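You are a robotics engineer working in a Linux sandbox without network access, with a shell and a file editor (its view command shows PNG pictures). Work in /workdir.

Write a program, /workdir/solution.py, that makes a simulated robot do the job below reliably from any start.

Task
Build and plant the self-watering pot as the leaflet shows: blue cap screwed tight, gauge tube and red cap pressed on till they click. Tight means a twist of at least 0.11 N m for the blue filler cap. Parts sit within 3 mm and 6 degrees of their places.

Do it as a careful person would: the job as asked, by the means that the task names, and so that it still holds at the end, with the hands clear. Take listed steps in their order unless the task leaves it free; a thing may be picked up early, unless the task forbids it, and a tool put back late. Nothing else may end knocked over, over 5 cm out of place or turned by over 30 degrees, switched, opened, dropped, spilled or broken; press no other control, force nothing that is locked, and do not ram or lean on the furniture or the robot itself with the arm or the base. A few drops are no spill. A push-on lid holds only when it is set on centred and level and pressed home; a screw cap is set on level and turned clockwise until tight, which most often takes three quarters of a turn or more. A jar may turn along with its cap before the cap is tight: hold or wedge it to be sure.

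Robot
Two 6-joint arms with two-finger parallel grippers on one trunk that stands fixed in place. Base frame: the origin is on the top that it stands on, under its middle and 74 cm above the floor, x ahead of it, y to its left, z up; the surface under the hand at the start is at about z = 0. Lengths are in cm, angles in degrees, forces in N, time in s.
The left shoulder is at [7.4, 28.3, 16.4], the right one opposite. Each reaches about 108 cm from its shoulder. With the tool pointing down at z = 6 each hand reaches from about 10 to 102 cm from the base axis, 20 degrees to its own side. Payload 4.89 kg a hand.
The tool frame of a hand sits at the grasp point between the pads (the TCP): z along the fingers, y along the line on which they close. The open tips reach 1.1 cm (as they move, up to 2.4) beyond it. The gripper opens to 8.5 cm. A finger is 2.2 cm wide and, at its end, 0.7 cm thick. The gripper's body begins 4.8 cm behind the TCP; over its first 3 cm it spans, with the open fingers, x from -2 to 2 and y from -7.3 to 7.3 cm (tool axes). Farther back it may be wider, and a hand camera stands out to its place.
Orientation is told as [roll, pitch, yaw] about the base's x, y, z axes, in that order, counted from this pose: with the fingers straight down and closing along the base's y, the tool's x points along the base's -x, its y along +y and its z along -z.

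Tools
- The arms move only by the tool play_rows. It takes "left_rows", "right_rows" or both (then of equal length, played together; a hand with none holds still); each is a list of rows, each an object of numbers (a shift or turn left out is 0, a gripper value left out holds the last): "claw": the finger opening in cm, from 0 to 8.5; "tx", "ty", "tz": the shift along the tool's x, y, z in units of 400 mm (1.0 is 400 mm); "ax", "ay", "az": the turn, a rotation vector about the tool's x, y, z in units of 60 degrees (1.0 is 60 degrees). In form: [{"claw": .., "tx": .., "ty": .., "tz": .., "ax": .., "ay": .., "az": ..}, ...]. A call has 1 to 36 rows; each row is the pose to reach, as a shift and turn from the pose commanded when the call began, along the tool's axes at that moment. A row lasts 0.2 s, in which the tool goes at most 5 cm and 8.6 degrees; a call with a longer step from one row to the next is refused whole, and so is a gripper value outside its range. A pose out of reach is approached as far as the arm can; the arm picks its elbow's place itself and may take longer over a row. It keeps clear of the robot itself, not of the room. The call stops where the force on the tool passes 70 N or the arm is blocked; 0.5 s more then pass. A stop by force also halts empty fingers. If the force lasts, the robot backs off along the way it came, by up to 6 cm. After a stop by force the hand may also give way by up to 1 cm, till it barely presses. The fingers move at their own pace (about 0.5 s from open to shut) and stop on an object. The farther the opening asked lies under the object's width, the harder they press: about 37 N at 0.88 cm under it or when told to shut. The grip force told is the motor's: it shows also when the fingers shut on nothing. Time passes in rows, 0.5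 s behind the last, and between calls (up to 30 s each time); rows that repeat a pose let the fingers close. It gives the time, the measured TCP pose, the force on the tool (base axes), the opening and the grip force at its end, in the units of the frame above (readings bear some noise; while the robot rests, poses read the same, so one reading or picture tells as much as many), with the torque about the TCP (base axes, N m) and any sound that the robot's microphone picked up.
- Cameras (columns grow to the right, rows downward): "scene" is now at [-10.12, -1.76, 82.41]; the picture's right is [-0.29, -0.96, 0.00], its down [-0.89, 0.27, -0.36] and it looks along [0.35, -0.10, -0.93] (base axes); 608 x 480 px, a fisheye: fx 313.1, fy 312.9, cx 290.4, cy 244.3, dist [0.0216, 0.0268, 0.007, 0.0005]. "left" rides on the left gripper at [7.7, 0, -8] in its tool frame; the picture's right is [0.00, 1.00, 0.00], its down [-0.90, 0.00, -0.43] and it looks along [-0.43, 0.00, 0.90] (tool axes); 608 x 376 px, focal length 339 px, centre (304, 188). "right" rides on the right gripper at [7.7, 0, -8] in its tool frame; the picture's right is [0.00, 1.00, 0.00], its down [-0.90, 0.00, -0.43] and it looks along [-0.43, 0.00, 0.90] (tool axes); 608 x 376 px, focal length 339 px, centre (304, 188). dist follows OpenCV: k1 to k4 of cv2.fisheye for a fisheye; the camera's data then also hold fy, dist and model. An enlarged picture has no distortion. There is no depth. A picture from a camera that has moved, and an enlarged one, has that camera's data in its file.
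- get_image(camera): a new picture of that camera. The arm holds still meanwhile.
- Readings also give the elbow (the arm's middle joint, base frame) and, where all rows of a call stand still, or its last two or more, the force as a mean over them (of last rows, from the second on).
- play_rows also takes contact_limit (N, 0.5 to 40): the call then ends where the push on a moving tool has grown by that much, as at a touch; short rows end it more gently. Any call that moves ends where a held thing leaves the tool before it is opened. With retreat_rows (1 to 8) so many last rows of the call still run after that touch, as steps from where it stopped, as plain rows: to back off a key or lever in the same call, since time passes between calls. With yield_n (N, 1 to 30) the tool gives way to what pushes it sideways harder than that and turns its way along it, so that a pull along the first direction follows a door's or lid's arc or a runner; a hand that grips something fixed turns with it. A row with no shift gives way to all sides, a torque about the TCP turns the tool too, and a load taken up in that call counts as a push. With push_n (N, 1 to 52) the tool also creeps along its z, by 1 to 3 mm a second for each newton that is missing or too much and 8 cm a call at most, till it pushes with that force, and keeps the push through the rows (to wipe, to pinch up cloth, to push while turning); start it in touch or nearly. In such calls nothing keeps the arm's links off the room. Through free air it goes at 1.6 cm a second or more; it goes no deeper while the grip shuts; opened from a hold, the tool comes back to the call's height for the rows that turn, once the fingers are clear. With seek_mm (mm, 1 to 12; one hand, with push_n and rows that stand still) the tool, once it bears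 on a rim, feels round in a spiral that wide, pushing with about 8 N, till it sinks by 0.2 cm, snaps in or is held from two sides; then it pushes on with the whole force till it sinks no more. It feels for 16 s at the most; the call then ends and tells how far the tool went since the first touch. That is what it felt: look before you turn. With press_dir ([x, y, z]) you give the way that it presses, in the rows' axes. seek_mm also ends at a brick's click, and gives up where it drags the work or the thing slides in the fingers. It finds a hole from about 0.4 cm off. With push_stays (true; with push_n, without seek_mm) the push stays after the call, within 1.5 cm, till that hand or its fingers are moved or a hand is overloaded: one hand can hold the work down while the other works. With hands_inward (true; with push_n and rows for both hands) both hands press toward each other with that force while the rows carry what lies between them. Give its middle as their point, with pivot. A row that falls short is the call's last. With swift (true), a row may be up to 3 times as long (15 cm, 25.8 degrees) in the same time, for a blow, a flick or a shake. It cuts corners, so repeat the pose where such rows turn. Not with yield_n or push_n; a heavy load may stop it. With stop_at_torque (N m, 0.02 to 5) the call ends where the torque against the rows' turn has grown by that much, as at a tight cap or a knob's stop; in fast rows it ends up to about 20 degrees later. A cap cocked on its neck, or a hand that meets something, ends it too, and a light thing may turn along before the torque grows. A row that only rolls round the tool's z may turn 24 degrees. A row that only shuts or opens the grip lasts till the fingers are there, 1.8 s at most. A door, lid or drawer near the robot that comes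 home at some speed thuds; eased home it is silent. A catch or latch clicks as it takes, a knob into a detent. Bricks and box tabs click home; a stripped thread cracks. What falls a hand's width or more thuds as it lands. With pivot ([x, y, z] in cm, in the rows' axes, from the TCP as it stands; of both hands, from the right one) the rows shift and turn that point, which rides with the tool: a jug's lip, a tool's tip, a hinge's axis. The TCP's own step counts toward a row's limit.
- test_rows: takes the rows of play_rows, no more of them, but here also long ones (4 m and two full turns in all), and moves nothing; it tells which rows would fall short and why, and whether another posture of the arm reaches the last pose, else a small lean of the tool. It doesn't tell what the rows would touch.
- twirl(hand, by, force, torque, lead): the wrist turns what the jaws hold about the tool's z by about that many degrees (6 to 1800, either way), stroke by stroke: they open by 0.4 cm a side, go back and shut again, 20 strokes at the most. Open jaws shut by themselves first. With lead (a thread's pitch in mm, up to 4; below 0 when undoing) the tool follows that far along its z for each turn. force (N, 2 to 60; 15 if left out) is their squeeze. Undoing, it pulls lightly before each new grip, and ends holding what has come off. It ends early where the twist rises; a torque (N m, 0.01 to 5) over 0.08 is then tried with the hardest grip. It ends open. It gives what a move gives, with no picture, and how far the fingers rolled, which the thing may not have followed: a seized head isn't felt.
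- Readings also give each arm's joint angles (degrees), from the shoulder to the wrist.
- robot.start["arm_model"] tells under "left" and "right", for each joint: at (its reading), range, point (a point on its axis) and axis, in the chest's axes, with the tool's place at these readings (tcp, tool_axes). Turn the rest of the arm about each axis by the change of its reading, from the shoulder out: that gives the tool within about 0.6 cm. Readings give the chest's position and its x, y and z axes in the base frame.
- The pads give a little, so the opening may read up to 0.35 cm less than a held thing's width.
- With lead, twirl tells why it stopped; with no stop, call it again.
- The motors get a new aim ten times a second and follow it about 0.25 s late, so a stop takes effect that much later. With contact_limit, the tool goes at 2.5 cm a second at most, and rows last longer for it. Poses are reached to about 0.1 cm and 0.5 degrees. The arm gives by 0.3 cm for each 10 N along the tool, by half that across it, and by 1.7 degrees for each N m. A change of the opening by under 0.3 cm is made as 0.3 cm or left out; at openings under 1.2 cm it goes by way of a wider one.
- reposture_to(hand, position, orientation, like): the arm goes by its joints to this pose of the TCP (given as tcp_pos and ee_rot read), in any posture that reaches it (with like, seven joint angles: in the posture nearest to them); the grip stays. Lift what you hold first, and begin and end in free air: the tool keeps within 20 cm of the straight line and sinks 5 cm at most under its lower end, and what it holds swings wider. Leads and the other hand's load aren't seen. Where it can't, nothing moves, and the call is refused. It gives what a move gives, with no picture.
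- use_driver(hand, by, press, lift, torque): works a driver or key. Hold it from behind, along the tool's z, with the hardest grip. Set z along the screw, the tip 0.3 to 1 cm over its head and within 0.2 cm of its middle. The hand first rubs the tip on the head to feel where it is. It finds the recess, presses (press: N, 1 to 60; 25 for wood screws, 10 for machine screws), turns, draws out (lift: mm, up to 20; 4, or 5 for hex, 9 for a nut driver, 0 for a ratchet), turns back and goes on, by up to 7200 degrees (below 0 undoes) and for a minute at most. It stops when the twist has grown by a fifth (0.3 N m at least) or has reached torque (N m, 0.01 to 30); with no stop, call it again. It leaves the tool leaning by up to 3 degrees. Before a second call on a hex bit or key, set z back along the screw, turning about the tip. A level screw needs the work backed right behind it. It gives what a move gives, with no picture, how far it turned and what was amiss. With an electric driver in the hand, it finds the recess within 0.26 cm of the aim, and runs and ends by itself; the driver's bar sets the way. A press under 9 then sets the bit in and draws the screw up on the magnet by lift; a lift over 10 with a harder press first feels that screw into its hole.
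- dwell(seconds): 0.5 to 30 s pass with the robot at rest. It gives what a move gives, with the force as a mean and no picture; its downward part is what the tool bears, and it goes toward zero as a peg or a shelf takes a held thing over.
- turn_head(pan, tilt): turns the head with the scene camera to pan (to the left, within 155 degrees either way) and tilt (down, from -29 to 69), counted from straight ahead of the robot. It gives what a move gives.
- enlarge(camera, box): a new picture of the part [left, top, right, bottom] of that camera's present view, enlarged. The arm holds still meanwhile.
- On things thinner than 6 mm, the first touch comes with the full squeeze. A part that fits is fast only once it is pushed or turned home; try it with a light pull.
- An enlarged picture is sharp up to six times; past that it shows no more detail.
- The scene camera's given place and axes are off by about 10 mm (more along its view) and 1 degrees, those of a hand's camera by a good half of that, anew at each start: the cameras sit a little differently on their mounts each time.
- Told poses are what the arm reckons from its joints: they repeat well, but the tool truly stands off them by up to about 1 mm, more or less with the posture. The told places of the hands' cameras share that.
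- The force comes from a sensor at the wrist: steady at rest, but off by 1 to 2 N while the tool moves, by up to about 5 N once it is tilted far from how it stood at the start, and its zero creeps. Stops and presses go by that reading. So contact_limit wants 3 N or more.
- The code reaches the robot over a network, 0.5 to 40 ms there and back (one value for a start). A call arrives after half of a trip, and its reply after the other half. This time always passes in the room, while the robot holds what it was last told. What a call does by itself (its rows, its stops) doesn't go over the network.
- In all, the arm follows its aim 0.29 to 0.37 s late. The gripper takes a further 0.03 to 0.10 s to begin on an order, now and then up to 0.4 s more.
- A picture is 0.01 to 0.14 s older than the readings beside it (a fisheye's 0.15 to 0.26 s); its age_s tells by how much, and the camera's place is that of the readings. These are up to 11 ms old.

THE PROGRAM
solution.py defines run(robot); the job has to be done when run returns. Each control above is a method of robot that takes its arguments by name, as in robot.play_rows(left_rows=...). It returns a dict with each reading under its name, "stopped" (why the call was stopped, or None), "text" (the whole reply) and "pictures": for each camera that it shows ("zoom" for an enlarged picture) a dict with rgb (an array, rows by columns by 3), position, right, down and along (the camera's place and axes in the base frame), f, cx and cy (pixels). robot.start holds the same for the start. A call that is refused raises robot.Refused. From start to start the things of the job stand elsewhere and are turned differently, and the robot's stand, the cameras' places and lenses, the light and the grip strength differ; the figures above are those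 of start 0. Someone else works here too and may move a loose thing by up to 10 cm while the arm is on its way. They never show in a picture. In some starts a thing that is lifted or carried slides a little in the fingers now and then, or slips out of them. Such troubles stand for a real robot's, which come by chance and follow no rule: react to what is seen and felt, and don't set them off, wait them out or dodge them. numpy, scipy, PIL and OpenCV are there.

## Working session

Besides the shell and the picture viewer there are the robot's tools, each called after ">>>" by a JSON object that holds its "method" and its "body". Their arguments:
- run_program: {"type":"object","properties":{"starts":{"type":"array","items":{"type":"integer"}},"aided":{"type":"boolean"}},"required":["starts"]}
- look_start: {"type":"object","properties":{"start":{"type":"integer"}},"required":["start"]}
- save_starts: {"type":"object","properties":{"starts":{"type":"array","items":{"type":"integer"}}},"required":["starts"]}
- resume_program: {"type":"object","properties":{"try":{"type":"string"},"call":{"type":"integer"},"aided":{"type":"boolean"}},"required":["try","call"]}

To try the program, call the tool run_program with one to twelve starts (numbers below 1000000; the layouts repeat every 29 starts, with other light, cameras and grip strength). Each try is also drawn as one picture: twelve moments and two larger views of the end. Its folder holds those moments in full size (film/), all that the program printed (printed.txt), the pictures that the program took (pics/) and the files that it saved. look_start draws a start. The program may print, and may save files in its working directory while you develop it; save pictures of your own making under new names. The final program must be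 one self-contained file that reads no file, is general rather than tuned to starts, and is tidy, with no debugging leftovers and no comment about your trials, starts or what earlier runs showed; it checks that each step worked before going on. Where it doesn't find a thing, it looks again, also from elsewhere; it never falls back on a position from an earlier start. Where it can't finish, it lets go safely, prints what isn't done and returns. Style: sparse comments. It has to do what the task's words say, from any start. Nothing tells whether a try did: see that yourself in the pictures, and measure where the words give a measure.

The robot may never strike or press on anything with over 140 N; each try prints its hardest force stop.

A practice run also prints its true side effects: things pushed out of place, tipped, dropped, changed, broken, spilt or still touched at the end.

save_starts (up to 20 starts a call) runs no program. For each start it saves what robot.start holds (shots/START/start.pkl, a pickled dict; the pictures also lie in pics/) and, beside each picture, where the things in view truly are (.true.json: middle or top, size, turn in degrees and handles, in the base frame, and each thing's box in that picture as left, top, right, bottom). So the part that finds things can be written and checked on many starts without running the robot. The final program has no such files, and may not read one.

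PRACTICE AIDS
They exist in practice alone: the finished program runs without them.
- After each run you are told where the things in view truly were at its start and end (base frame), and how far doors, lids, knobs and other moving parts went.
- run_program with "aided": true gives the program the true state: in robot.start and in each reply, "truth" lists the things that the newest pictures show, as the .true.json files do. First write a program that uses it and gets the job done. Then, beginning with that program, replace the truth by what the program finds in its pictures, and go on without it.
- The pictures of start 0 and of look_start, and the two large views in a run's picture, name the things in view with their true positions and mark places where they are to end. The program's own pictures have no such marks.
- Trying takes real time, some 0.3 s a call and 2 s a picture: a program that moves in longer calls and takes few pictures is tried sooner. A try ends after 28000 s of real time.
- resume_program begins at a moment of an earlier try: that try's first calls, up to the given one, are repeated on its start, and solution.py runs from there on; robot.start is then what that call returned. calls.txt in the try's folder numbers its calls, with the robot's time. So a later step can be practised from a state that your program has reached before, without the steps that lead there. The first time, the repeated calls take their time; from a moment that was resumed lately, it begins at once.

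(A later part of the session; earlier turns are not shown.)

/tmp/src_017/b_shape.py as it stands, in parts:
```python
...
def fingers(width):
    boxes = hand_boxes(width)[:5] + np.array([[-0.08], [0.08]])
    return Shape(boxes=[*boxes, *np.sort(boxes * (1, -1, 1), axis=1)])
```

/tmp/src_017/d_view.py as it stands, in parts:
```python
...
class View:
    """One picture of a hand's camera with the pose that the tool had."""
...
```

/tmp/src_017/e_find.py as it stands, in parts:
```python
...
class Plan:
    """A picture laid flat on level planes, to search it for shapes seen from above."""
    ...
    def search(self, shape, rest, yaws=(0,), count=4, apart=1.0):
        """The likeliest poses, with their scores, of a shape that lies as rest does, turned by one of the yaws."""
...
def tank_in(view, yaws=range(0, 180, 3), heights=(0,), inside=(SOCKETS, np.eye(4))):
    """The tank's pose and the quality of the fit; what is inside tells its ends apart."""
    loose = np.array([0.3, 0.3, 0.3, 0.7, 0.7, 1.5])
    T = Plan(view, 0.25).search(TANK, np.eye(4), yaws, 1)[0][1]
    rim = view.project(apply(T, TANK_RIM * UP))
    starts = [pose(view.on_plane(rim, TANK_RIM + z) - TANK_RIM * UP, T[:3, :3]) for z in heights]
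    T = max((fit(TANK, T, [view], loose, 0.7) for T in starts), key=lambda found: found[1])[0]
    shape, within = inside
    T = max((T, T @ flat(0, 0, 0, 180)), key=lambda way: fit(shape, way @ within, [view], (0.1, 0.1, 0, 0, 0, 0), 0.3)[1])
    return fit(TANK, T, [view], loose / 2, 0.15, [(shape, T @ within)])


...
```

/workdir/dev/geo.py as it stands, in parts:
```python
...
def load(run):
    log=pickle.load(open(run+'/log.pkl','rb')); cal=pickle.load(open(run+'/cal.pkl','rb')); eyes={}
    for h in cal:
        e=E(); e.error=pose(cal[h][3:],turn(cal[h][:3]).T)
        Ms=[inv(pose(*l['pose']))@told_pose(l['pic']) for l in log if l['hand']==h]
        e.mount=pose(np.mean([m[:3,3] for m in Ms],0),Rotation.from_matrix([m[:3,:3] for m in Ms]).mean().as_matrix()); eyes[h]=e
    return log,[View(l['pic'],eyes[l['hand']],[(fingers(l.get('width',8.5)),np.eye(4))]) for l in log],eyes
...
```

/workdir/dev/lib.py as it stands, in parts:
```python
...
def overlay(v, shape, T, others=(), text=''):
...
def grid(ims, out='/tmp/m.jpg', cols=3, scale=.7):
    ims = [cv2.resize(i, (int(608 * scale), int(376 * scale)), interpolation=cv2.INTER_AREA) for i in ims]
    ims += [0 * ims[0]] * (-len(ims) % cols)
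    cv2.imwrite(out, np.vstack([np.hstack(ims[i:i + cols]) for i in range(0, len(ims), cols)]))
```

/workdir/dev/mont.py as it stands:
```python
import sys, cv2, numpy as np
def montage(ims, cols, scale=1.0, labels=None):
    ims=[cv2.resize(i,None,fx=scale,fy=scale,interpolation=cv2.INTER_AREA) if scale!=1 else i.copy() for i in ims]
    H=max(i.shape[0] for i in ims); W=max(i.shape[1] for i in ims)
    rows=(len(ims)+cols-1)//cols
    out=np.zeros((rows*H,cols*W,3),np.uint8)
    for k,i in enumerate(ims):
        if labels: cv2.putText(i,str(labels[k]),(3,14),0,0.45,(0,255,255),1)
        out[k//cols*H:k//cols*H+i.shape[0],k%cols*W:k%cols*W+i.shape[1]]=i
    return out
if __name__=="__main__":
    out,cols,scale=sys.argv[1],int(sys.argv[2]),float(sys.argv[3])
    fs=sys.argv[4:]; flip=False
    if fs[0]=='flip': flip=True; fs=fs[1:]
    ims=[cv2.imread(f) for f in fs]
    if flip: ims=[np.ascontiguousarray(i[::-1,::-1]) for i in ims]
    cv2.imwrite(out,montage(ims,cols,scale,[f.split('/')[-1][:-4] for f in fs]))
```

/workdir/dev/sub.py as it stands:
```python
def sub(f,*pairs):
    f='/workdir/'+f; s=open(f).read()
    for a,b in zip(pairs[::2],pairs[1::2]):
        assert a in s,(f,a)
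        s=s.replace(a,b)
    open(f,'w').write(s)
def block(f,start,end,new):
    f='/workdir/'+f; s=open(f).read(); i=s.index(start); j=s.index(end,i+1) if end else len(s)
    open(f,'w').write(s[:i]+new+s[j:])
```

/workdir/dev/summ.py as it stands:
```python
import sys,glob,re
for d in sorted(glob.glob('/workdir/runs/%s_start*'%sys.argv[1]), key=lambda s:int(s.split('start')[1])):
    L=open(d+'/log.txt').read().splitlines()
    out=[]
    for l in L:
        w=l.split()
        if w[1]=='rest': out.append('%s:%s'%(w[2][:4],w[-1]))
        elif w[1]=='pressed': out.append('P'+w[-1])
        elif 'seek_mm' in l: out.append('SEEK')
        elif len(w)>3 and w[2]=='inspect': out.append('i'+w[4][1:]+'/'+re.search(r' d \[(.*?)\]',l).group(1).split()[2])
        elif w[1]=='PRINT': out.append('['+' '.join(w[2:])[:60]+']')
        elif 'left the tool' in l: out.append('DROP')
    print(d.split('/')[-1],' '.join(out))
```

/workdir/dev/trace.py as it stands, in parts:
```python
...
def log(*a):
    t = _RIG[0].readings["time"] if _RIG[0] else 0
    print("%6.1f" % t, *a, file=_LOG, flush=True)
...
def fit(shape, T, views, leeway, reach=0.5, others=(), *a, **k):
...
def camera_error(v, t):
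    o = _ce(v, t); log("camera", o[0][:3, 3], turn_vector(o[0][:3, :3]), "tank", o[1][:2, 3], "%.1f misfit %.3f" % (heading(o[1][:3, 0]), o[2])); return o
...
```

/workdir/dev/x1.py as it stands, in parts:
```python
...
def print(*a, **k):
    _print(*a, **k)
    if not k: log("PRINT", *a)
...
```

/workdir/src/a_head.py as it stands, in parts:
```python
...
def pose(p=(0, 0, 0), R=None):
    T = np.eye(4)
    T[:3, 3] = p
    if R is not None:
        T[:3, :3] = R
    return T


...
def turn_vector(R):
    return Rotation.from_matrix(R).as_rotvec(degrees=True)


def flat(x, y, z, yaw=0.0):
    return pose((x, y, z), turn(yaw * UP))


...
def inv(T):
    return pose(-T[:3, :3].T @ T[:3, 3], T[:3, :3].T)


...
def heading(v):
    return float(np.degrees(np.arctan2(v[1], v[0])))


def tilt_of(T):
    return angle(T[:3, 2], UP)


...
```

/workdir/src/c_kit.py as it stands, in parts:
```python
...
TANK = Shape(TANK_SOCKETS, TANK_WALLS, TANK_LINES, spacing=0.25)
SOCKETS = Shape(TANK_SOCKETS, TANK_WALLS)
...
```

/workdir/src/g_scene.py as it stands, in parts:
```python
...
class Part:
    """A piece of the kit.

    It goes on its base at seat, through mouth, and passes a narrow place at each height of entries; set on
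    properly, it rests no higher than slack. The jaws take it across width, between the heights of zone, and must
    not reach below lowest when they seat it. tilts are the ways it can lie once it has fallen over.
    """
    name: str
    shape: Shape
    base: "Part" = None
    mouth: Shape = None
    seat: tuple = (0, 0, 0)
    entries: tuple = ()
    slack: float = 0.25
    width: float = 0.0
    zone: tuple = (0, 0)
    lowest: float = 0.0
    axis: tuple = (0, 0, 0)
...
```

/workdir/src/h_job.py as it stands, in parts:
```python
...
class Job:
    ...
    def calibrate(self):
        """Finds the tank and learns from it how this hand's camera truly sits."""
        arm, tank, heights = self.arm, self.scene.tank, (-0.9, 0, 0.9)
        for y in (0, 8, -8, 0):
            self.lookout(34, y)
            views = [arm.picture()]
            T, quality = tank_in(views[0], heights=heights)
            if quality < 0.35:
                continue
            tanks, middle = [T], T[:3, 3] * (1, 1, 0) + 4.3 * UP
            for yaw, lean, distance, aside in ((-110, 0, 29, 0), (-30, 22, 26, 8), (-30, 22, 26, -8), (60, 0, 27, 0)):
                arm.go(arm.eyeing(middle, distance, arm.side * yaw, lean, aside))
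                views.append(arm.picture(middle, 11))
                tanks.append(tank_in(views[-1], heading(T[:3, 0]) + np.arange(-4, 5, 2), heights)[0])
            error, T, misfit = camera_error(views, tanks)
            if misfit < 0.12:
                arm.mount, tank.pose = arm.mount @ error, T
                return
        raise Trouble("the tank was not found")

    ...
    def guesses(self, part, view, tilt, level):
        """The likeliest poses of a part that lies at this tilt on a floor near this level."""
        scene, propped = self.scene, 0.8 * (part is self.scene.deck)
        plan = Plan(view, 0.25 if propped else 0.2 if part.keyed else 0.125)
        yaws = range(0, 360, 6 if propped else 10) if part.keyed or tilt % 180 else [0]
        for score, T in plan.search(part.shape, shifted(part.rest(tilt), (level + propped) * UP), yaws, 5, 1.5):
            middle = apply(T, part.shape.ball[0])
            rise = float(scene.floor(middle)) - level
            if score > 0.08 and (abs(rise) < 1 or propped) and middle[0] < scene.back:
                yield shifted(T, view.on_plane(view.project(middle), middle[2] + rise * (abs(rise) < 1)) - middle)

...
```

```bash
cd /workdir; cp -r src /tmp/src_019; python3 dev/summ.py 019; cut -c1-200 runs/019_start17/log.txt | grep -v "note_holder" | head -40; for s in 11 14; do echo "## $s"; awk '/== strainer/,/== blue/' runs/019_start$s/log.txt | cut -c1-180; done
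```

```text
019_start10 wick:0.11 i0.60/0.1 i0.60/-0.42 floa:0.02 i0.78/-0.01 i0.51/-0.2 deck:0.06 i0.64/0.02 i0.60/-0.34 stra:-0.01 i0.85/-0.01 i0.85/-0.75 blue:0.57 i0.79/0.56 i0.79/-0.21 i0.74/-0.04 i0.73/-0.8 gaug:0.23 i0.73/0.15 i0.73/-0.61 red:0.14 i0.82/0.03 i0.82/-0.75 inne:-0.05 i0.73/-0.1 i0.51/-0.65 plan:-0.04 i0.60/0.03 i0.52/-0.63 [The pot is built and planted.]
019_start11 wick:0.03 i0.62/0.02 i0.58/-0.51 floa:0.05 i0.70/0.06 i0.69/-0.5 deck:-0.02 i0.71/0.03 i0.60/-0.36 [strainer: the strainer is not where it was] stra:-0.04 i0.85/0.01 i0.84/-0.75 blue:0.53 i0.68/0.55 i0.70/-0.19 i0.72/-0.07 i0.72/-0.82 gaug:0.22 i0.70/0.1 i0.69/-0.66 red:0.10 i0.85/0. i0.27/0.3 inne:-0.12 i0.78/-0.15 i0.48/-0.64 plan:-0.07 i0.60/-0.02 i0.60/-0.79 [The pot is built and planted.]
019_start12 wick:0.07 i0.73/0.11 i0.72/-0.52 floa:0.01 i0.86/0.06 i0.84/-0.45 SEEK deck:-0.19 i0.77/0.03 i0.77/-0.76 stra:-0.04 i0.91/-0.01 i0.90/-0.73 blue:0.51 i0.82/0.49 i0.82/-0.3 i0.77/-0.09 i0.76/-0.85 gaug:0.15 i0.75/0.09 i0.74/-0.68 red:0.12 i0.86/0.02 i0.86/-0.75 inne:-0.09 i0.84/-0.1 i0.83/-0.89 plan:-0.04 i0.67/0.02 i0.66/-0.72 [The pot is built and planted.]
019_start13 SEEK wick:0.10 i0.60/0. i0.55/-0.55 floa:-0.02 i0.82/-0.07 i0.78/-0.48 deck:0.07 i0.67/0.06 i0.62/-0.36 stra:-0.04 i0.90/0.04 i0.89/-0.72 blue:0.58 i0.73/0.52 i0.73/-0.24 i0.74/-0.06 i0.74/-0.84 gaug:0.16 i0.70/0.12 i0.70/-0.64 red:0.15 i0.87/0.06 i0.87/-0.7 inne:-0.06 i0.76/-0.08 i0.76/-0.86 plan:0.01 i0.64/0.03 i0.63/-0.71 [The pot is built and planted.]
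019_start14 wick:0.06 i0.62/0.04 i0.62/-0.4 floa:-0.03 i0.84/0.04 i0.79/-0.39 deck:-0.04 i0.84/0.04 i0.82/-0.86 [strainer: the strainer is not where it was] stra:0.03 i0.87/0.04 i0.87/-0.72 blue:0.63 i0.82/0.63 i0.82/-0.16 i0.73/0.02 i0.73/-0.75 gaug:0.19 i0.78/0.07 i0.77/-0.7 red:0.15 i0.86/0.06 i0.85/-0.71 inne:-0.03 i0.74/-0.06 i0.49/-0.57 plan:0.03 i0.52/-0.06 i0.37/-0.66 [The pot is built and planted.]
019_start15 wick:0.01 i0.64/0.1 i0.63/-0.53 floa:-0.06 i0.83/-0.02 i0.81/-0.48 deck:0.01 i0.67/0.02 i0.64/-0.36 stra:0.02 i0.84/0.08 i0.44/0.1 blue:0.64 i0.70/0.58 i0.72/-0.18 i0.67/0.09 i0.68/-0.66 SEEK gaug:0.23 i0.70/0.15 i0.70/-0.61 SEEK red:0.03 i0.76/0.14 i0.75/-0.58 inne:0.02 i0.73/-0.04 i0.73/-0.82 plan:0.01 i0.43/0.3 i0.41/-0.15 [The pot is built and planted.]
019_start16 wick:0.08 i0.59/0.07 i0.56/-0.46 floa:-0.06 i0.80/0.07 i0.77/-0.37 deck:0.03 i0.79/0.03 i0.63/-0.39 stra:0.02 i0.83/0.05 i0.41/0.09 blue:1.01 i0.79/0.58 i0.79/-0.2 i0.68/0.02 i0.67/-0.73 gaug:0.17 i0.69/0.15 i0.69/-0.6 red:0.13 i0.77/0.04 i0.75/-0.73 inne:-0.01 i0.79/-0.06 i0.78/-0.85 plan:0.01 i0.66/0.07 i0.64/-0.68 [The pot is built and planted.]
019_start17 [Giving up: the tank was not found.] [Not done: wick, float, deck, strainer, blue cap, gauge tube,]
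019_start18 wick:-0.00 i0.75/0.04 i0.72/-0.57 floa:-0.06 i0.85/0.01 i0.83/-0.5 deck:0.01 i0.83/-0.08 i0.82/-0.86 stra:0.01 i0.87/0.02 i0.86/-0.73 blue:0.62 i0.74/0.55 i0.75/-0.22 i0.72/0. i0.72/-0.75 gaug:0.15 i0.78/0.06 i0.77/-0.7 red:0.15 i0.85/0.05 i0.84/-0.7 inne:-0.05 i0.74/-0.07 i0.73/-0.85 plan:0.02 i0.59/0.05 i0.58/-0.68 [The pot is built and planted.]
019_start19 wick:-0.01 i0.74/0.01 i0.72/-0.54 floa:-0.05 i0.82/-0.04 i0.74/-0.44 deck:-0.02 i0.76/-0. i0.64/-0.4 stra:-0.03 i0.88/0.01 i0.87/-0.74 blue:0.56 i0.77/0.52 i0.78/-0.26 i0.75/-0.05 i0.75/-0.83 gaug:0.16 i0.72/0.01 i0.72/-0.74 red:0.14 i0.87/0.04 i0.86/-0.73 inne:-0.04 i0.74/-0.1 i0.73/-0.88 plan:-0.03 i0.64/0.01 i0.63/-0.73 [The pot is built and planted.]
019_start20 wick:-0.04 i0.75/-0. i0.72/-0.61 floa:-0.06 i0.84/-0.07 i0.81/-0.55 deck:0.07 i0.76/0.12 i0.72/-0.28 stra:0.02 i0.89/0.04 i0.89/-0.71 blue:0.60 i0.74/0.58 i0.75/-0.18 i0.72/-0.01 i0.71/-0.75 gaug:0.17 i0.75/0.08 i0.75/-0.68 red:0.20 i0.84/0.06 i0.84/-0.71 inne:-0.03 i0.77/-0.05 i0.77/-0.84 plan:0.03 i0.42/0.01 i0.36/-0.25 [The pot is built and planted.]
019_start21 wick:-0.03 i0.82/0.01 i0.67/-0.27 floa:-0.01 i0.71/0.02 i0.67/-0.08 deck:0.04 i0.73/0.07 i0.64/-0.29 stra:-0.05 i0.82/0.02 i0.41/0.06 blue:0.56 i0.75/0.55 i0.75/-0.22 i0.70/-0.06 i0.65/-0.75 gaug:0.27 i0.60/0.15 i0.60/-0.57 red:0.13 i0.83/0.05 i0.83/-0.71 inne:-0.09 i0.71/-0.11 i0.72/-0.9 plan:-0.03 i0.42/-0.08 i0.30/-0.2 [The pot is built and planted.]
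  27.1 camera [-0.52 -0.16  1.53] [-0.3   0.66 -0.32] tank [24.86  0.68] 96.7 misfit 0.576
  49.8 camera [-0.57 -0.27  1.54] [-0.49  0.22 -0.32] tank [24.73  0.39] 96.6 misfit 0.478
  72.5 camera [-1.13 -0.98  1.6 ] [-1.81  1.32  0.33] tank [24.65  0.44] 96.2 misfit 0.477
  95.2 camera [-0.72 -0.18  1.69] [-0.72  1.13 -0.15] tank [24.96  0.54] 96.6 misfit 0.548
  95.2 PRINT Giving up: the tank was not found.
 100.3 PRINT Not done: wick, float, deck, strainer, blue cap, gauge tube, red cap, inner pot, plant.
## 11
 193.7 == strainer
 201.6 grasp strainer right Seat 0>0 lean 0 yaw 30 twist 6 room 1.00 G [0.   0.   4.98] 0.4s
 207.5 #81 refit STRAINER q0.08 p0.03 n209 at [ 27.65 -17.88  -0.  ] d [-0.16 -0.39  0.  ] r [0. 0. 0.] t0
 207.5 PRINT strainer: the strainer is not where it was
 214.2 #82 spot STRAINER q0.89 p0.66 n160 at [ 30.84 -13.41  -0.  ] d [-0.01 -0.01  0.  ] r [0. 0. 0.] t0
 214.2 #83 spot STRAINER q0.13 p0.26 n213 at [ 29.04 -12.42   0.79] d [ 0.49 -0.21  0.01] r [0.2 0.5 0.5] t83
 214.2 #84 spot STRAINER q0.14 p0.49 n243 at [ 33.22 -12.25   0.73] d [-0.18  0.09 -0.05] r [-0.6  1.8  1.2] t81
 214.2 #85 spot STRAINER q0.09 p0.52 n181 at [ 29.31 -16.17   0.78] d [0.17 0.29 0.01] r [-0.1  0.1  0. ] t83
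 214.2 #86 spot STRAINER q0.17 p0.18 n214 at [ 31.97 -17.44   0.84] d [ 0.21 -0.53  0.06] r [-2.1 -0.3  2.3] t85
 214.2 #87 spot STRAINER q0.10 p0.49 n183 at [ 27.76 -14.3    0.81] d [0.34 0.17 0.03] r [-0.4  0.9 -1.3] t84
 214.2 #88 spot STRAINER q0.27 p0.61 n194 at [ 31.02 -13.04   3.3 ] d [-0.07 -0.02  0.  ] r [0. 0. 0.] t180
 214.2 grasp strainer right Seat 0>0 lean 0 yaw 30 twist 2 room 1.00 G [0.   0.   4.98] 0.4s
 224.9 #89 refit STRAINER q0.84 p0.55 n211 at [ 30.82 -13.37  -0.  ] d [-0.02  0.04  0.  ] r [0. 0. 0.] t0
 233.3   r play_rows {'contact_limit': 5} tcp [ 30.83 -13.38   5.01] F [ 0.4 -0.2  0.5] M [0.01 0.04 0.  ] w 4.6 
 233.3 #90 refit STRAINER q0.89 p0.41 n215 at [ 30.79 -13.39  -0.  ] d [-0.02 -0.02  0.  ] r [0. 0. 0.] t0
 236.3   grip 0.96 -> 2.09 24.0 F [0.6 0.  0.4]
 238.8 #91 check_hold STRAINER q0.90 p0.29 n175 at [ 30.81 -13.36   1.76] d [-0.03  0.02  0.05] r [-0.1  0.1 -0. ] t0
 243.2 #92 track_assembly DECK_IN_TANK q0.74 p1.00 n623 at [36.09  2.33  5.1 ] d [-0.04 -0.1   0.  ] r [ 0.   0.  -0.2] t0
 243.2 #93 check_hold STRAINER q0.81 p0.43 n175 at [30.83  0.72  9.25] d [ 0.01 -0.   -0.  ] r [ 0.1  0.3 -0. ] t0
 243.2 #94 track_mouth M3 q0.72 p1.00 n341 at [36.07  2.34  5.1 ] d [-0.02  0.01  0.  ] r [0. 0. 0.] t0
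 244.9 #95 check_hold STRAINER q0.84 p0.39 n175 at [30.74  0.71  6.65] d [ 0.01  0.   -0.01] r [-0.  0.  0.] t0
 244.9 #96 track_mouth M3 q0.56 p1.00 n262 at [36.07  2.34  5.1 ] d [-0.01 -0.    0.  ] r [0. 0. 0.] t0
 246.4 #97 check_hold STRAINER q0.84 p0.42 n174 at [30.75  0.7   6.67] d [ 0.  0. -0.] r [-0.  0.  0.] t0
 246.4 #98 track_mouth M3 q0.58 p1.00 n262 at [36.08  2.33  5.1 ] d [ 0.01 -0.01  0.  ] r [0. 0. 0.] t0
 248.0 #99 check_hold STRAINER q0.83 p0.39 n174 at [30.77  0.68  6.67] d [-0.  0. -0.] r [-0. -0.  0.] t0
 248.0 #100 track_mouth M3 q0.58 p1.00 n263 at [36.08  2.34  5.1 ] d [0.01 0.01 0.  ] r [0. 0. 0.] t0
 255.6   r play_rows {'contact_limit': 4} tcp [30.78  0.65  8.9 ] F [ 0.8 -0.1  0.7] M [-0.01  0.06 -0.02] w 2.09 stopped in row 28 (right hand): the force on the tool changed by a
 255.6 rest strainer -0.04
 257.1   grip 2.96 -> 3.04 0.1 F [ 0.7 -0.2  0.4]
 259.7 #101 track_assembly DECK_IN_TANK q0.76 p1.00 n471 at [36.08  2.32  5.1 ] d [ 0.   -0.02  0.  ] r [0.  0.  0.1] t0
 259.7 #102 inspect STRAINER q0.85 p0.58 n172 at [30.74  0.63  3.91] d [-0.04  0.01  0.01] r [-0.1 -0.1 -0. ] t0
 259.7 #103 inspect STRAINER q0.84 p0.56 n172 at [30.72  0.62  3.95] d [-0.06 -0.01 -0.75] r [-0.1 -0.2  0. ] t0
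 259.7 == blue cap
## 14
 200.3 == strainer
 206.3 grasp strainer right Seat 0>0 lean 0 yaw 15 twist -4 room 1.00 G [0.   0.   4.98] 0.4s
 211.9 #91 refit STRAINER q0.02 p0.23 n209 at [ 32.72 -18.2    0.4 ] d [-0.12  0.18  0.  ] r [0. 0. 0.] t0
 211.9 PRINT strainer: the strainer is not where it was
 218.2 #92 spot STRAINER q0.90 p0.79 n160 at [ 30.48 -23.1    0.4 ] d [0.06 0.06 0.  ] r [0. 0. 0.] t0
 218.2 #93 spot STRAINER q0.15 p0.55 n214 at [ 29.01 -21.01   1.15] d [ 0.04  0.1  -0.03] r [-0.8 -0.5 -0.4] t82
 218.2 #94 spot STRAINER q0.17 p0.43 n221 at [ 30.1  -19.     1.19] d [-0.19  0.02  0.01] r [ 0.3 -0.   1.3] t83
 218.2 #95 spot STRAINER q0.13 p0.53 n242 at [ 30.21 -25.71   1.12] d [-0.07  0.08 -0.05] r [ 1.9 -0.  -1.7] t81
 218.2 #96 spot STRAINER q0.12 p0.35 n214 at [ 34.44 -21.7    1.17] d [ 0.12  0.02 -0.  ] r [-0.1  0.2  0.2] t83
 218.2 #97 spot STRAINER q0.07 p0.47 n182 at [ 32.44 -22.6    1.2 ] d [-0.38 -0.14  0.02] r [ 0.2 -0.6  0.1] t84
 218.2 #98 spot STRAINER q0.26 p0.79 n198 at [ 30.2  -23.47   3.7 ] d [-0.09 -0.07  0.  ] r [0. 0. 0.] t180
 218.2 #99 spot STRAINER q0.54 p0.26 n148 at [ 28.48 -19.83   3.7 ] d [-0.07 -0.04  0.  ] r [0. 0. 0.] t180
 218.2 grasp strainer right Seat 0>0 lean 0 yaw 15 twist 3 room 1.00 G [0.   0.   4.98] 0.3s
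 228.3 #100 refit STRAINER q0.88 p0.63 n210 at [ 30.51 -23.08   0.4 ] d [0.04 0.01 0.  ] r [0. 0. 0.] t0
 236.5   r play_rows {'contact_limit': 5} tcp [ 30.55 -23.04   5.35] F [-0.7  0.6 -0.7] M [-0.07 -0.09 -0.01] w 4.59 
 236.5 #101 refit STRAINER q0.89 p0.51 n213 at [ 30.53 -23.07   0.4 ] d [0.01 0.01 0.  ] r [0. 0. 0.] t0
 239.3   grip 0.96 -> 2.08 23.3 F [-0.9  0.   0. ]
 241.6 #102 check_hold STRAINER q0.90 p0.35 n173 at [ 30.48 -23.04   2.25] d [ 0.04  0.02 -0.04] r [ 0.4  0.5 -0. ] t1
 246.1 #103 track_assembly DECK_IN_TANK q0.71 p1.00 n894 at [34.7   4.35  5.1 ] d [0.15 0.11 0.  ] r [0.  0.  0.1] t0
 246.1 #104 check_hold STRAINER q0.85 p0.32 n172 at [38.86  0.69  9.22] d [ 0.02 -0.01  0.  ] r [ 0.2  0.3 -0. ] t1
 246.1 #105 track_mouth M3 q0.70 p1.00 n319 at [34.69  4.31  5.1 ] d [-0.01 -0.03  0.  ] r [0. 0. 0.] t0
 247.8 #106 check_hold STRAINER q0.86 p0.35 n172 at [39.02  0.78  6.69] d [ 0.01 -0.   -0.01] r [0.1 0.1 0. ] t0
 247.8 #107 track_mouth M3 q0.63 p1.00 n261 at [34.67  4.31  5.1 ] d [-0.02 -0.    0.  ] r [0. 0. 0.] t0
 254.0   r play_rows {'contact_limit': 4} tcp [39.06  0.8   8.85] F [0.2 0.5 0.5] M [-0.05  0.03  0.01] w 2.08 stopped in row 28 (right hand): the force on the tool changed by as m
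 254.0 rest strainer 0.03
 255.4   grip 2.96 -> 3.05 0.0 F [0.1 0.3 0.1]
 257.9 #108 track_assembly DECK_IN_TANK q0.72 p1.00 n814 at [34.7   4.34  5.1 ] d [0.03 0.03 0.  ] r [0.  0.  0.1] t0
 257.9 #109 inspect STRAINER q0.87 p0.64 n173 at [39.03  0.78  3.94] d [ 0.   -0.05  0.04] r [0. 0. 0.] t0
 257.9 #110 inspect STRAINER q0.87 p0.61 n173 at [39.01  0.76  3.98] d [-0.01 -0.07 -0.72] r [0.  0.1 0. ] t0
 257.9 == blue cap
```

```bash
cd /workdir && ls runs/019_start17/pics | head -12; python3 dev/mont.py /tmp/m.jpg 3 0.7 $(ls runs/019_start17/pics/*.png runs/019_start17/pics/*.jpg 2>/dev/null | head -9)
```

```text
000_left.json
000_left.png
000_right.json
000_right.png
000_scene.json
000_scene.png
006_left.json
006_left.png
009_zoom.json
009_zoom.png
011_zoom.json
011_zoom.png
```

View /tmp/m.jpg

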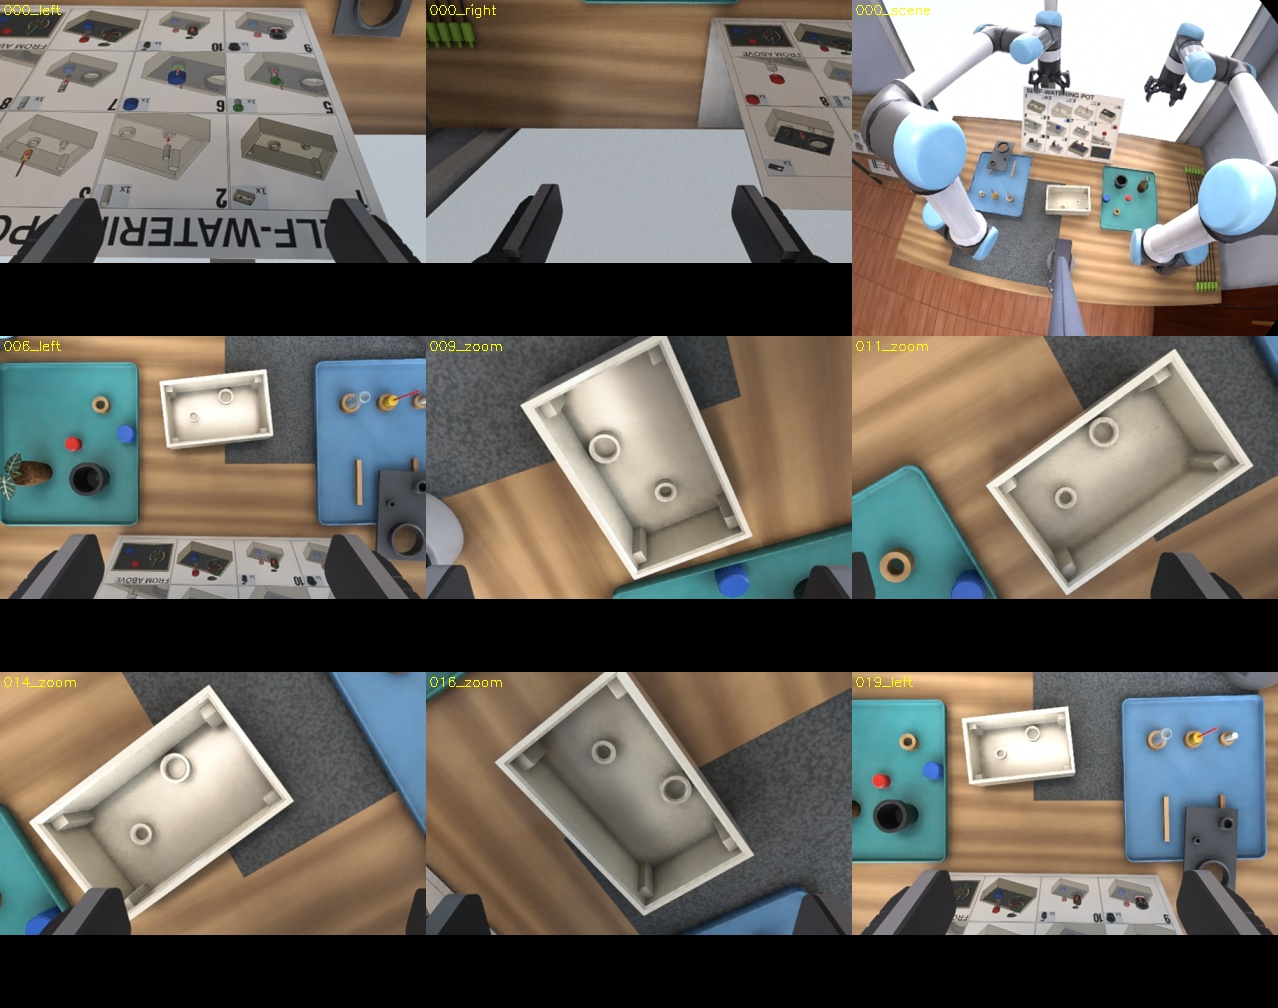

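```bash
cd /workdir && cat runs/019_start17/pics/009_zoom.json; echo; cat > dev/cal.py <<'E'
exec(open('/workdir/dev/lib.py').read())
from PIL import Image
import os
def picview(f):
    j=json.load(open(f[:-4]+'.json')); j=dict(j); j['rgb']=np.array(Image.open(f).convert('RGB'))
    cam=pose(j['position'],Rotation.from_matrix(np.array([j['right'],j['down'],j['along']],float).T).as_matrix())
    mount=pose((7.7,0,-8),Rotation.from_matrix(np.array([[0,1,0],[-.9,0,-.43],[-.43,0,.9]]).T).as_matrix())
    return View(j,cam@inv(mount),mount,[(fingers(8.5),np.eye(4))])
if __name__=='__main__':
    fs=sorted(f for f in glob.glob('/workdir/runs/%s/pics/*.png'%sys.argv[1]) if '/000_' not in f)
    k=int(sys.argv[2]) if len(sys.argv)>2 else 0
    views=[picview(f) for f in fs[k:k+5]]; heights=(-.9,0,.9); ims=[]; tanks=[]
    for i,v in enumerate(views):
        T,q=tank_in(v,heights=heights) if i==0 else tank_in(v,heading(tanks[0][:3,0])+np.arange(-4,5,2),heights)
        tanks.append(T); print(T[:3,3],'%.1f tilt %.1f q%.2f'%(heading(T[:3,0]),tilt_of(T),q)); ims.append(overlay(v,TANK,T))
    e,T,m=camera_error(views,tanks); print(e[:3,3],turn_vector(e[:3,:3]),T[:3,3],m); grid(ims)
E
python3 dev/cal.py 019_start17
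```

```text
{"position": [28.6, 12.39, 30.57], "right": [0.9391, -0.3436, -0.0066], "down": [-0.3076, -0.8491, 0.4294], "along": [-0.1532, -0.4012, -0.9031], "f": 496.4, "cx": 300.3, "cy": 188.0, "age_s": 0.039}
[24.31  0.68 -0.21] 96.2 tilt 0.5 q0.54
[25.33  1.3   1.66] 96.3 tilt 0.7 q0.58
[25.33  1.16  1.17] 96.1 tilt 0.1 q0.54
[24.79  0.65  0.95] 96.2 tilt 0.2 q0.49
[24.15 -0.07  1.35] 96.3 tilt 0.5 q0.53
[-0.69  0.03  1.53] [-0.09  0.76 -0.47] [24.88  0.54  0.  ] 0.511569477495697
```

View /tmp/m.jpg

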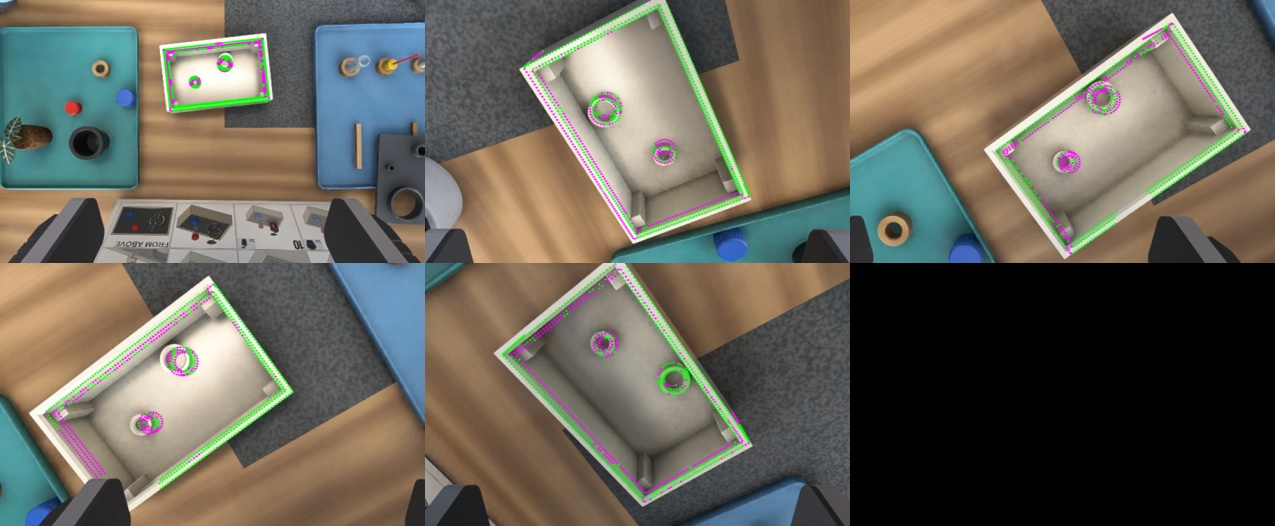

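```bash
cd /workdir && cat > dev/cal2.py <<'E'
__name__='x'
exec(open('/workdir/dev/cal.py').read())
import time
def tank_in2(view, yaws=range(0, 180, 3), heights=(0,), inside=(SOCKETS, np.eye(4))):
    loose, plan = np.array([0.3, 0.3, 0.3, 0.7, 0.7, 1.5]), Plan(view, 0.25)
    yaw = heading(plan.search(TANK, np.eye(4), yaws, 1)[0][1][:3, 0])
    starts = [plan.search(TANK, flat(0, 0, z), yaw + np.arange(-3, 4, 1.5), 1)[0][1] for z in heights]
    T = max((fit(TANK, T, [view], loose, 0.7) for T in starts), key=lambda found: found[1])[0]
    shape, within = inside
    T = max((T, T @ flat(0, 0, 0, 180)), key=lambda way: fit(shape, way @ within, [view], (0.1, 0.1, 0, 0, 0, 0), 0.3)[1])
    return fit(TANK, T, [view], loose / 2, 0.15, [(shape, T @ within)])
for run in sys.argv[1:]:
    fs=sorted(f for f in glob.glob('/workdir/runs/%s/pics/*.png'%run) if '/000_' not in f)
    views=[picview(f) for f in fs[:5]]; heights=np.arange(-3,3.1,.75); tanks=[]; t=time.time(); qs=[]
    for i,v in enumerate(views):
        T,q=tank_in2(v,heights=heights) if i==0 else tank_in2(v,[heading(tanks[0][:3,0])],heights)
        tanks.append(T); qs.append('%.2f/%.1f'%(q,T[2,3]))
    e,T,m=camera_error(views,tanks); print(run,*qs,e[:3,3],turn_vector(e[:3,:3]),T[:2,3],'%.3f %.0fs'%(m,time.time()-t))
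E
python3 dev/cal2.py 019_start17 019_start10 019_start21 019_start16; grep -h camera runs/019_start*/log.txt | cut -c1-100
```

```text
  26.4 camera [ 0.02  0.15 -0.49] [ 0.14  0.82 -0.12] tank [35.51 -5.28] -37.5 misfit 0.035
  62.7 camera [0.04 0.23 0.35] [-0.47 -0.13  0.13] tank [35.46 -5.33] -37.7 misfit 0.036
  27.8 camera [-0.06  0.38 -0.7 ] [-0.63  0.68 -0.74] tank [36.18  2.36] -141.1 misfit 0.056
  65.2 camera [ 0.27 -0.1   1.38] [-0.35  0.51 -0.26] tank [36.15  2.34] -141.4 misfit 0.045
  27.8 camera [ 0.1  -0.39  0.32] [0.25 0.07 0.31] tank [31.68 -0.02] 57.1 misfit 0.025
  63.8 camera [ 0.05 -0.09 -0.67] [-0.5  -1.04  0.28] tank [31.74 -0.03] 57.2 misfit 0.030
  28.8 camera [-0.86  0.36  0.85] [-0.3   0.58 -0.37] tank [38.1   6.68] 61.0 misfit 0.060
  65.2 camera [ 0.   -0.32 -0.37] [-0.37  0.19 -0.17] tank [38.2   6.62] 61.0 misfit 0.042
  27.1 camera [-0.12  0.52  0.07] [0.17 0.12 0.43] tank [34.65  4.32] -18.2 misfit 0.028
  63.2 camera [-0.19  0.26 -0.13] [0.32 0.14 0.01] tank [34.69  4.35] -18.2 misfit 0.029
  27.6 camera [-0.22 -0.18 -0.3 ] [0.44 0.47 0.11] tank [38.69 -1.43] 120.5 misfit 0.027
  63.6 camera [-0.09 -0.21 -0.93] [ 0.35 -0.35  0.08] tank [38.66 -1.3 ] 120.5 misfit 0.054
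  28.3 camera [ 0.11 -0.32 -0.15] [-0.16 -0.28 -0.21] tank [29.91  0.38] 7.4 misfit 0.046
  64.2 camera [ 0.46 -0.27 -0.19] [ 0.13 -0.02  0.07] tank [29.92  0.37] 7.1 misfit 0.055
  27.1 camera [-0.52 -0.16  1.53] [-0.3   0.66 -0.32] tank [24.86  0.68] 96.7 misfit 0.576
  49.8 camera [-0.57 -0.27  1.54] [-0.49  0.22 -0.32] tank [24.73  0.39] 96.6 misfit 0.478
  72.5 camera [-1.13 -0.98  1.6 ] [-1.81  1.32  0.33] tank [24.65  0.44] 96.2 misfit 0.477
  95.2 camera [-0.72 -0.18  1.69] [-0.72  1.13 -0.15] tank [24.96  0.54] 96.6 misfit 0.548
  28.7 camera [ 0.15 -0.62 -0.01] [ 0.59 -0.37  0.47] tank [37.6   5.62] -3.3 misfit 0.043
  65.0 camera [0.53 0.29 0.07] [0.32 0.07 0.25] tank [37.59  5.63] -3.5 misfit 0.027
  28.5 camera [-0.13 -0.18  0.19] [ 0.48  0.31 -0.82] tank [34.36 -1.68] 168.0 misfit 0.020
  65.5 camera [-0.67 -0.27 -0.06] [ 0.43  0.69 -0.46] tank [34.36 -1.77] 167.7 misfit 0.016
  27.1 camera [-0.07 -0.78 -0.19] [-0.34  0.37  0.52] tank [39.68  0.22] 131.1 misfit 0.042
  63.1 camera [-0.03  0.97  1.09] [-0.14  0.07  0.54] tank [39.68  0.29] 131.2 misfit 0.025
  28.4 camera [0.27 0.73 0.03] [ 0.05 -0.34 -0.78] tank [27.38  7.81] 148.7 misfit 0.041
  64.1 camera [0.06 0.17 0.13] [ 0.23 -0.2  -0.96] tank [27.3   7.81] 148.6 misfit 0.053Traceback (most recent call last):
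  File "/workdir/dev/cal2.py", line 2, in <module>
    exec(open('/workdir/dev/cal.py').read())
    ~~~~^^^^^^^^^^^^^^^^^^^^^^^^^^^^^^^^^^^^
  File "<string>", line 1, in <module>
  File "<string>", line 2, in <module>
  File "/workdir/src/g_scene.py", line 5, in <module>
    @dataclass(eq=False)
     ~~~~~~~~~^^^^^^^^^^
    return _process_class(cls, init, repr, eq, order, unsafe_hash,
                          frozen, match_args, kw_only, slots,
                          weakref_slot)
    and _is_type(type, cls, dataclasses, dataclasses.KW_ONLY,
        ~~~~~~~~^^^^^^^^^^^^^^^^^^^^^^^^^^^^^^^^^^^^^^^^^^^^^
                 _is_kw_only))):
                 ^^^^^^^^^^^^
    ns = sys.modules.get(cls.__module__).__dict__
         ^^^^^^^^^^^^^^^^^^^^^^^^^^^^^^^^^^^^^^^^
AttributeError: 'NoneType' object has no attribute '__dict__'. Did you mean: '__dir__'?
```

```bash
cd /workdir && sed -i 's/base: "Part" = None/base: object = None/' src/g_scene.py && python3 dev/cal2.py 019_start17 019_start10 019_start21 019_start16
```

```text
019_start17 0.72/2.7 0.81/2.3 0.79/2.6 0.77/2.5 0.80/2.3 [-0.04 -0.15  2.57] [-0.31 -0.23 -0.1 ] [24.72  0.4 ] 0.040 9s
019_start10 0.68/-0.3 0.73/-0.4 0.75/-0.7 0.72/-0.4 0.76/-0.4 [ 0.    0.04 -0.53] [ 0.1   0.78 -0.06] [35.44 -5.32] 0.038 9s
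019_start21 0.74/0.1 0.82/-0.2 0.78/0.0 0.81/-0.1 0.82/-0.2 [0.3  0.7  0.01] [ 0.1  -0.39 -0.89] [27.33  7.85] 0.033 9s
019_start16 0.72/0.0 0.77/-0.1 0.78/-0.1 0.77/-0.2 0.78/-0.0 [ 0.1  -0.26 -0.14] [-0.16 -0.22 -0.17] [29.98  0.42] 0.046 9s
```

```bash
cd /workdir && python3 - <<'E'
exec(open('/workdir/dev/sub.py').read())
block('src/e_find.py','    loose = np.array([0.3','    shape, within','''    loose, plan = np.array([0.3, 0.3, 0.3, 0.7, 0.7, 1.5]), Plan(view, 0.25)
    yaw = heading(plan.search(TANK, np.eye(4), yaws, 1)[0][1][:3, 0])
    starts = [plan.search(TANK, flat(0, 0, z), yaw + np.arange(-3, 4, 1.5), 1)[0][1] for z in heights]
    T = max((fit(TANK, T, [view], loose, 0.7) for T in starts), key=lambda found: found[1])[0]
''')
sub('src/h_job.py','self.arm, self.scene.tank, (-0.9, 0, 0.9)','self.arm, self.scene.tank, np.arange(-2, 3) * 0.75',
'T, quality = tank_in(views[0], heights=heights)','T, quality = tank_in(views[0], heights=2.4 * heights)',
'heading(T[:3, 0]) + np.arange(-4, 5, 2), heights)[0])','[heading(T[:3, 0])], T[2, 3] + heights)[0])',
' and middle[0] < scene.back:',' and middle[0] < scene.back + 20 * propped:')
E
cat > dev/slides.py <<'E'
import sys,glob,re,numpy as np
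for d in sorted(glob.glob('/workdir/runs/%s_start*'%sys.argv[1]), key=lambda s:int(s.split('start')[1])):
    for l in open(d+'/log.txt'):
        w=l.split()
        if len(w)>4 and w[2] in('check_hold','refit','track_assembly','track_mouth'):
            dd=np.array(re.search(r' d \[(.*?)\]',l).group(1).split(),float); r=np.array(re.search(r' r \[(.*?)\]',l).group(1).split(),float); q=float(w[4][1:])
            if np.abs(dd).max()>(.2 if w[2] in('check_hold','track_mouth') else .45) or np.abs(r).max()>(2.5 if w[2]!='refit' else 5) or q<.4: print(d.split('/')[-1],l.strip()[:150])
        elif 'heard' in l and 'snap' not in l: print(d.split('/')[-1],l.strip()[:20],l.strip()[-60:])
E
python3 dev/slides.py 019
```

```text
019_start10 194.4 #72 refit DECK q0.76 p0.47 n464 at [37.81 31.98  1.65] d [0.04 0.05 0.75] r [ 1.5 -0.3  0.3] t2
019_start10 596.1 #156 track_assembly DECK_IN_TANK q0.67 p1.00 n619 at [35.24 -5.66  5.1 ] d [-0.56 -0.05  0.  ] r [0.  0.  0.1] t0
019_start10 596.1 #158 track_mouth POT q0.39 p0.68 n199 at [32.16 -3.11  3.15] d [0.09 0.11 0.  ] r [0. 0. 0.] t0
019_start10 597.8 #160 track_mouth POT q0.63 p0.57 n174 at [32.44 -2.91  3.15] d [0.28 0.2  0.  ] r [0. 0. 0.] t0
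019_start11 207.5 #81 refit STRAINER q0.08 p0.03 n209 at [ 27.65 -17.88  -0.  ] d [-0.16 -0.39  0.  ] r [0. 0. 0.] t0
019_start13 101.5 #48 check_hold WICK q0.45 p0.25 n91 at [35.97  3.32  4.81] d [ 0.37  0.01 -0.07] r [-0.1  6.1  0. ] t6
019_start14 177.0 #75 check_hold DECK q0.78 p0.53 n441 at [34.62  4.35 11.55] d [ 0.08 -0.05  0.22] r [-0.2  3.5  0.9] t4
019_start14 211.9 #91 refit STRAINER q0.02 p0.23 n209 at [ 32.72 -18.2    0.4 ] d [-0.12  0.18  0.  ] r [0. 0. 0.] t0
019_start14 289.5 #115 check_hold BLUE_CAP q0.70 p0.27 n197 at [38.93  0.83  9.95] d [ 0.02 -0.02  0.23] r [ 0.3  0.2 -0. ] t0
019_start14 598.4 #168 track_assembly DECK_IN_TANK q0.67 p1.00 n637 at [34.55  3.97  5.1 ] d [-0.55 -0.31  0.  ] r [0.  0.  0.1] t0
019_start14 598.4 #170 track_mouth POT q0.34 p0.54 n200 at [30.81  5.34  3.15] d [0.06 0.13 0.  ] r [0. 0. 0.] t0
019_start14 600.1 #172 track_mouth POT q0.38 p0.58 n181 at [30.8   5.24  3.15] d [0.05 0.03 0.  ] r [0. 0. 0.] t0
019_start14 601.5 #174 track_mouth POT q0.37 p0.61 n182 at [30.82  5.23  3.15] d [ 0.02 -0.01  0.  ] r [0. 0. 0.] t0
019_start14 603.0 #176 track_mouth POT q0.34 p0.60 n182 at [30.82  5.23  3.15] d [0.01 0.   0.  ] r [0. 0. 0.] t0
019_start15 416.5 #112 track_mouth M5 q0.32 p1.00 n177 at [38.41 -1.12  5.1 ] d [-0.06  0.03  0.  ] r [0. 0. 0.] t0
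019_start15 417.9 #114 track_mouth M5 q0.32 p1.00 n174 at [38.41 -1.12  5.1 ] d [-0.07  0.03  0.  ] r [0. 0. 0.] t0
019_start15 419.3 #116 track_mouth M5 q0.28 p1.00 n197 at [38.44 -1.12  5.1 ] d [-0.04  0.03  0.  ] r [0. 0. 0.] t0
019_start15 473.2 #126 track_mouth TUBE q0.41 p1.00 n399 at [35.13 -1.16  5.1 ] d [0.26 0.01 0.  ] r [0. 0. 0.] t0
019_start15 518.1 #139 track_mouth M7 q0.60 p1.00 n134 at [38.69 -1.36  5.1 ] d [0.26 0.13 0.  ] r [0. 0. 0.] t0
019_start15 594.4 #154 track_mouth POT q0.57 p0.72 n197 at [40.68 -4.79  3.15] d [0.33 0.11 0.  ] r [0. 0. 0.] t0
```

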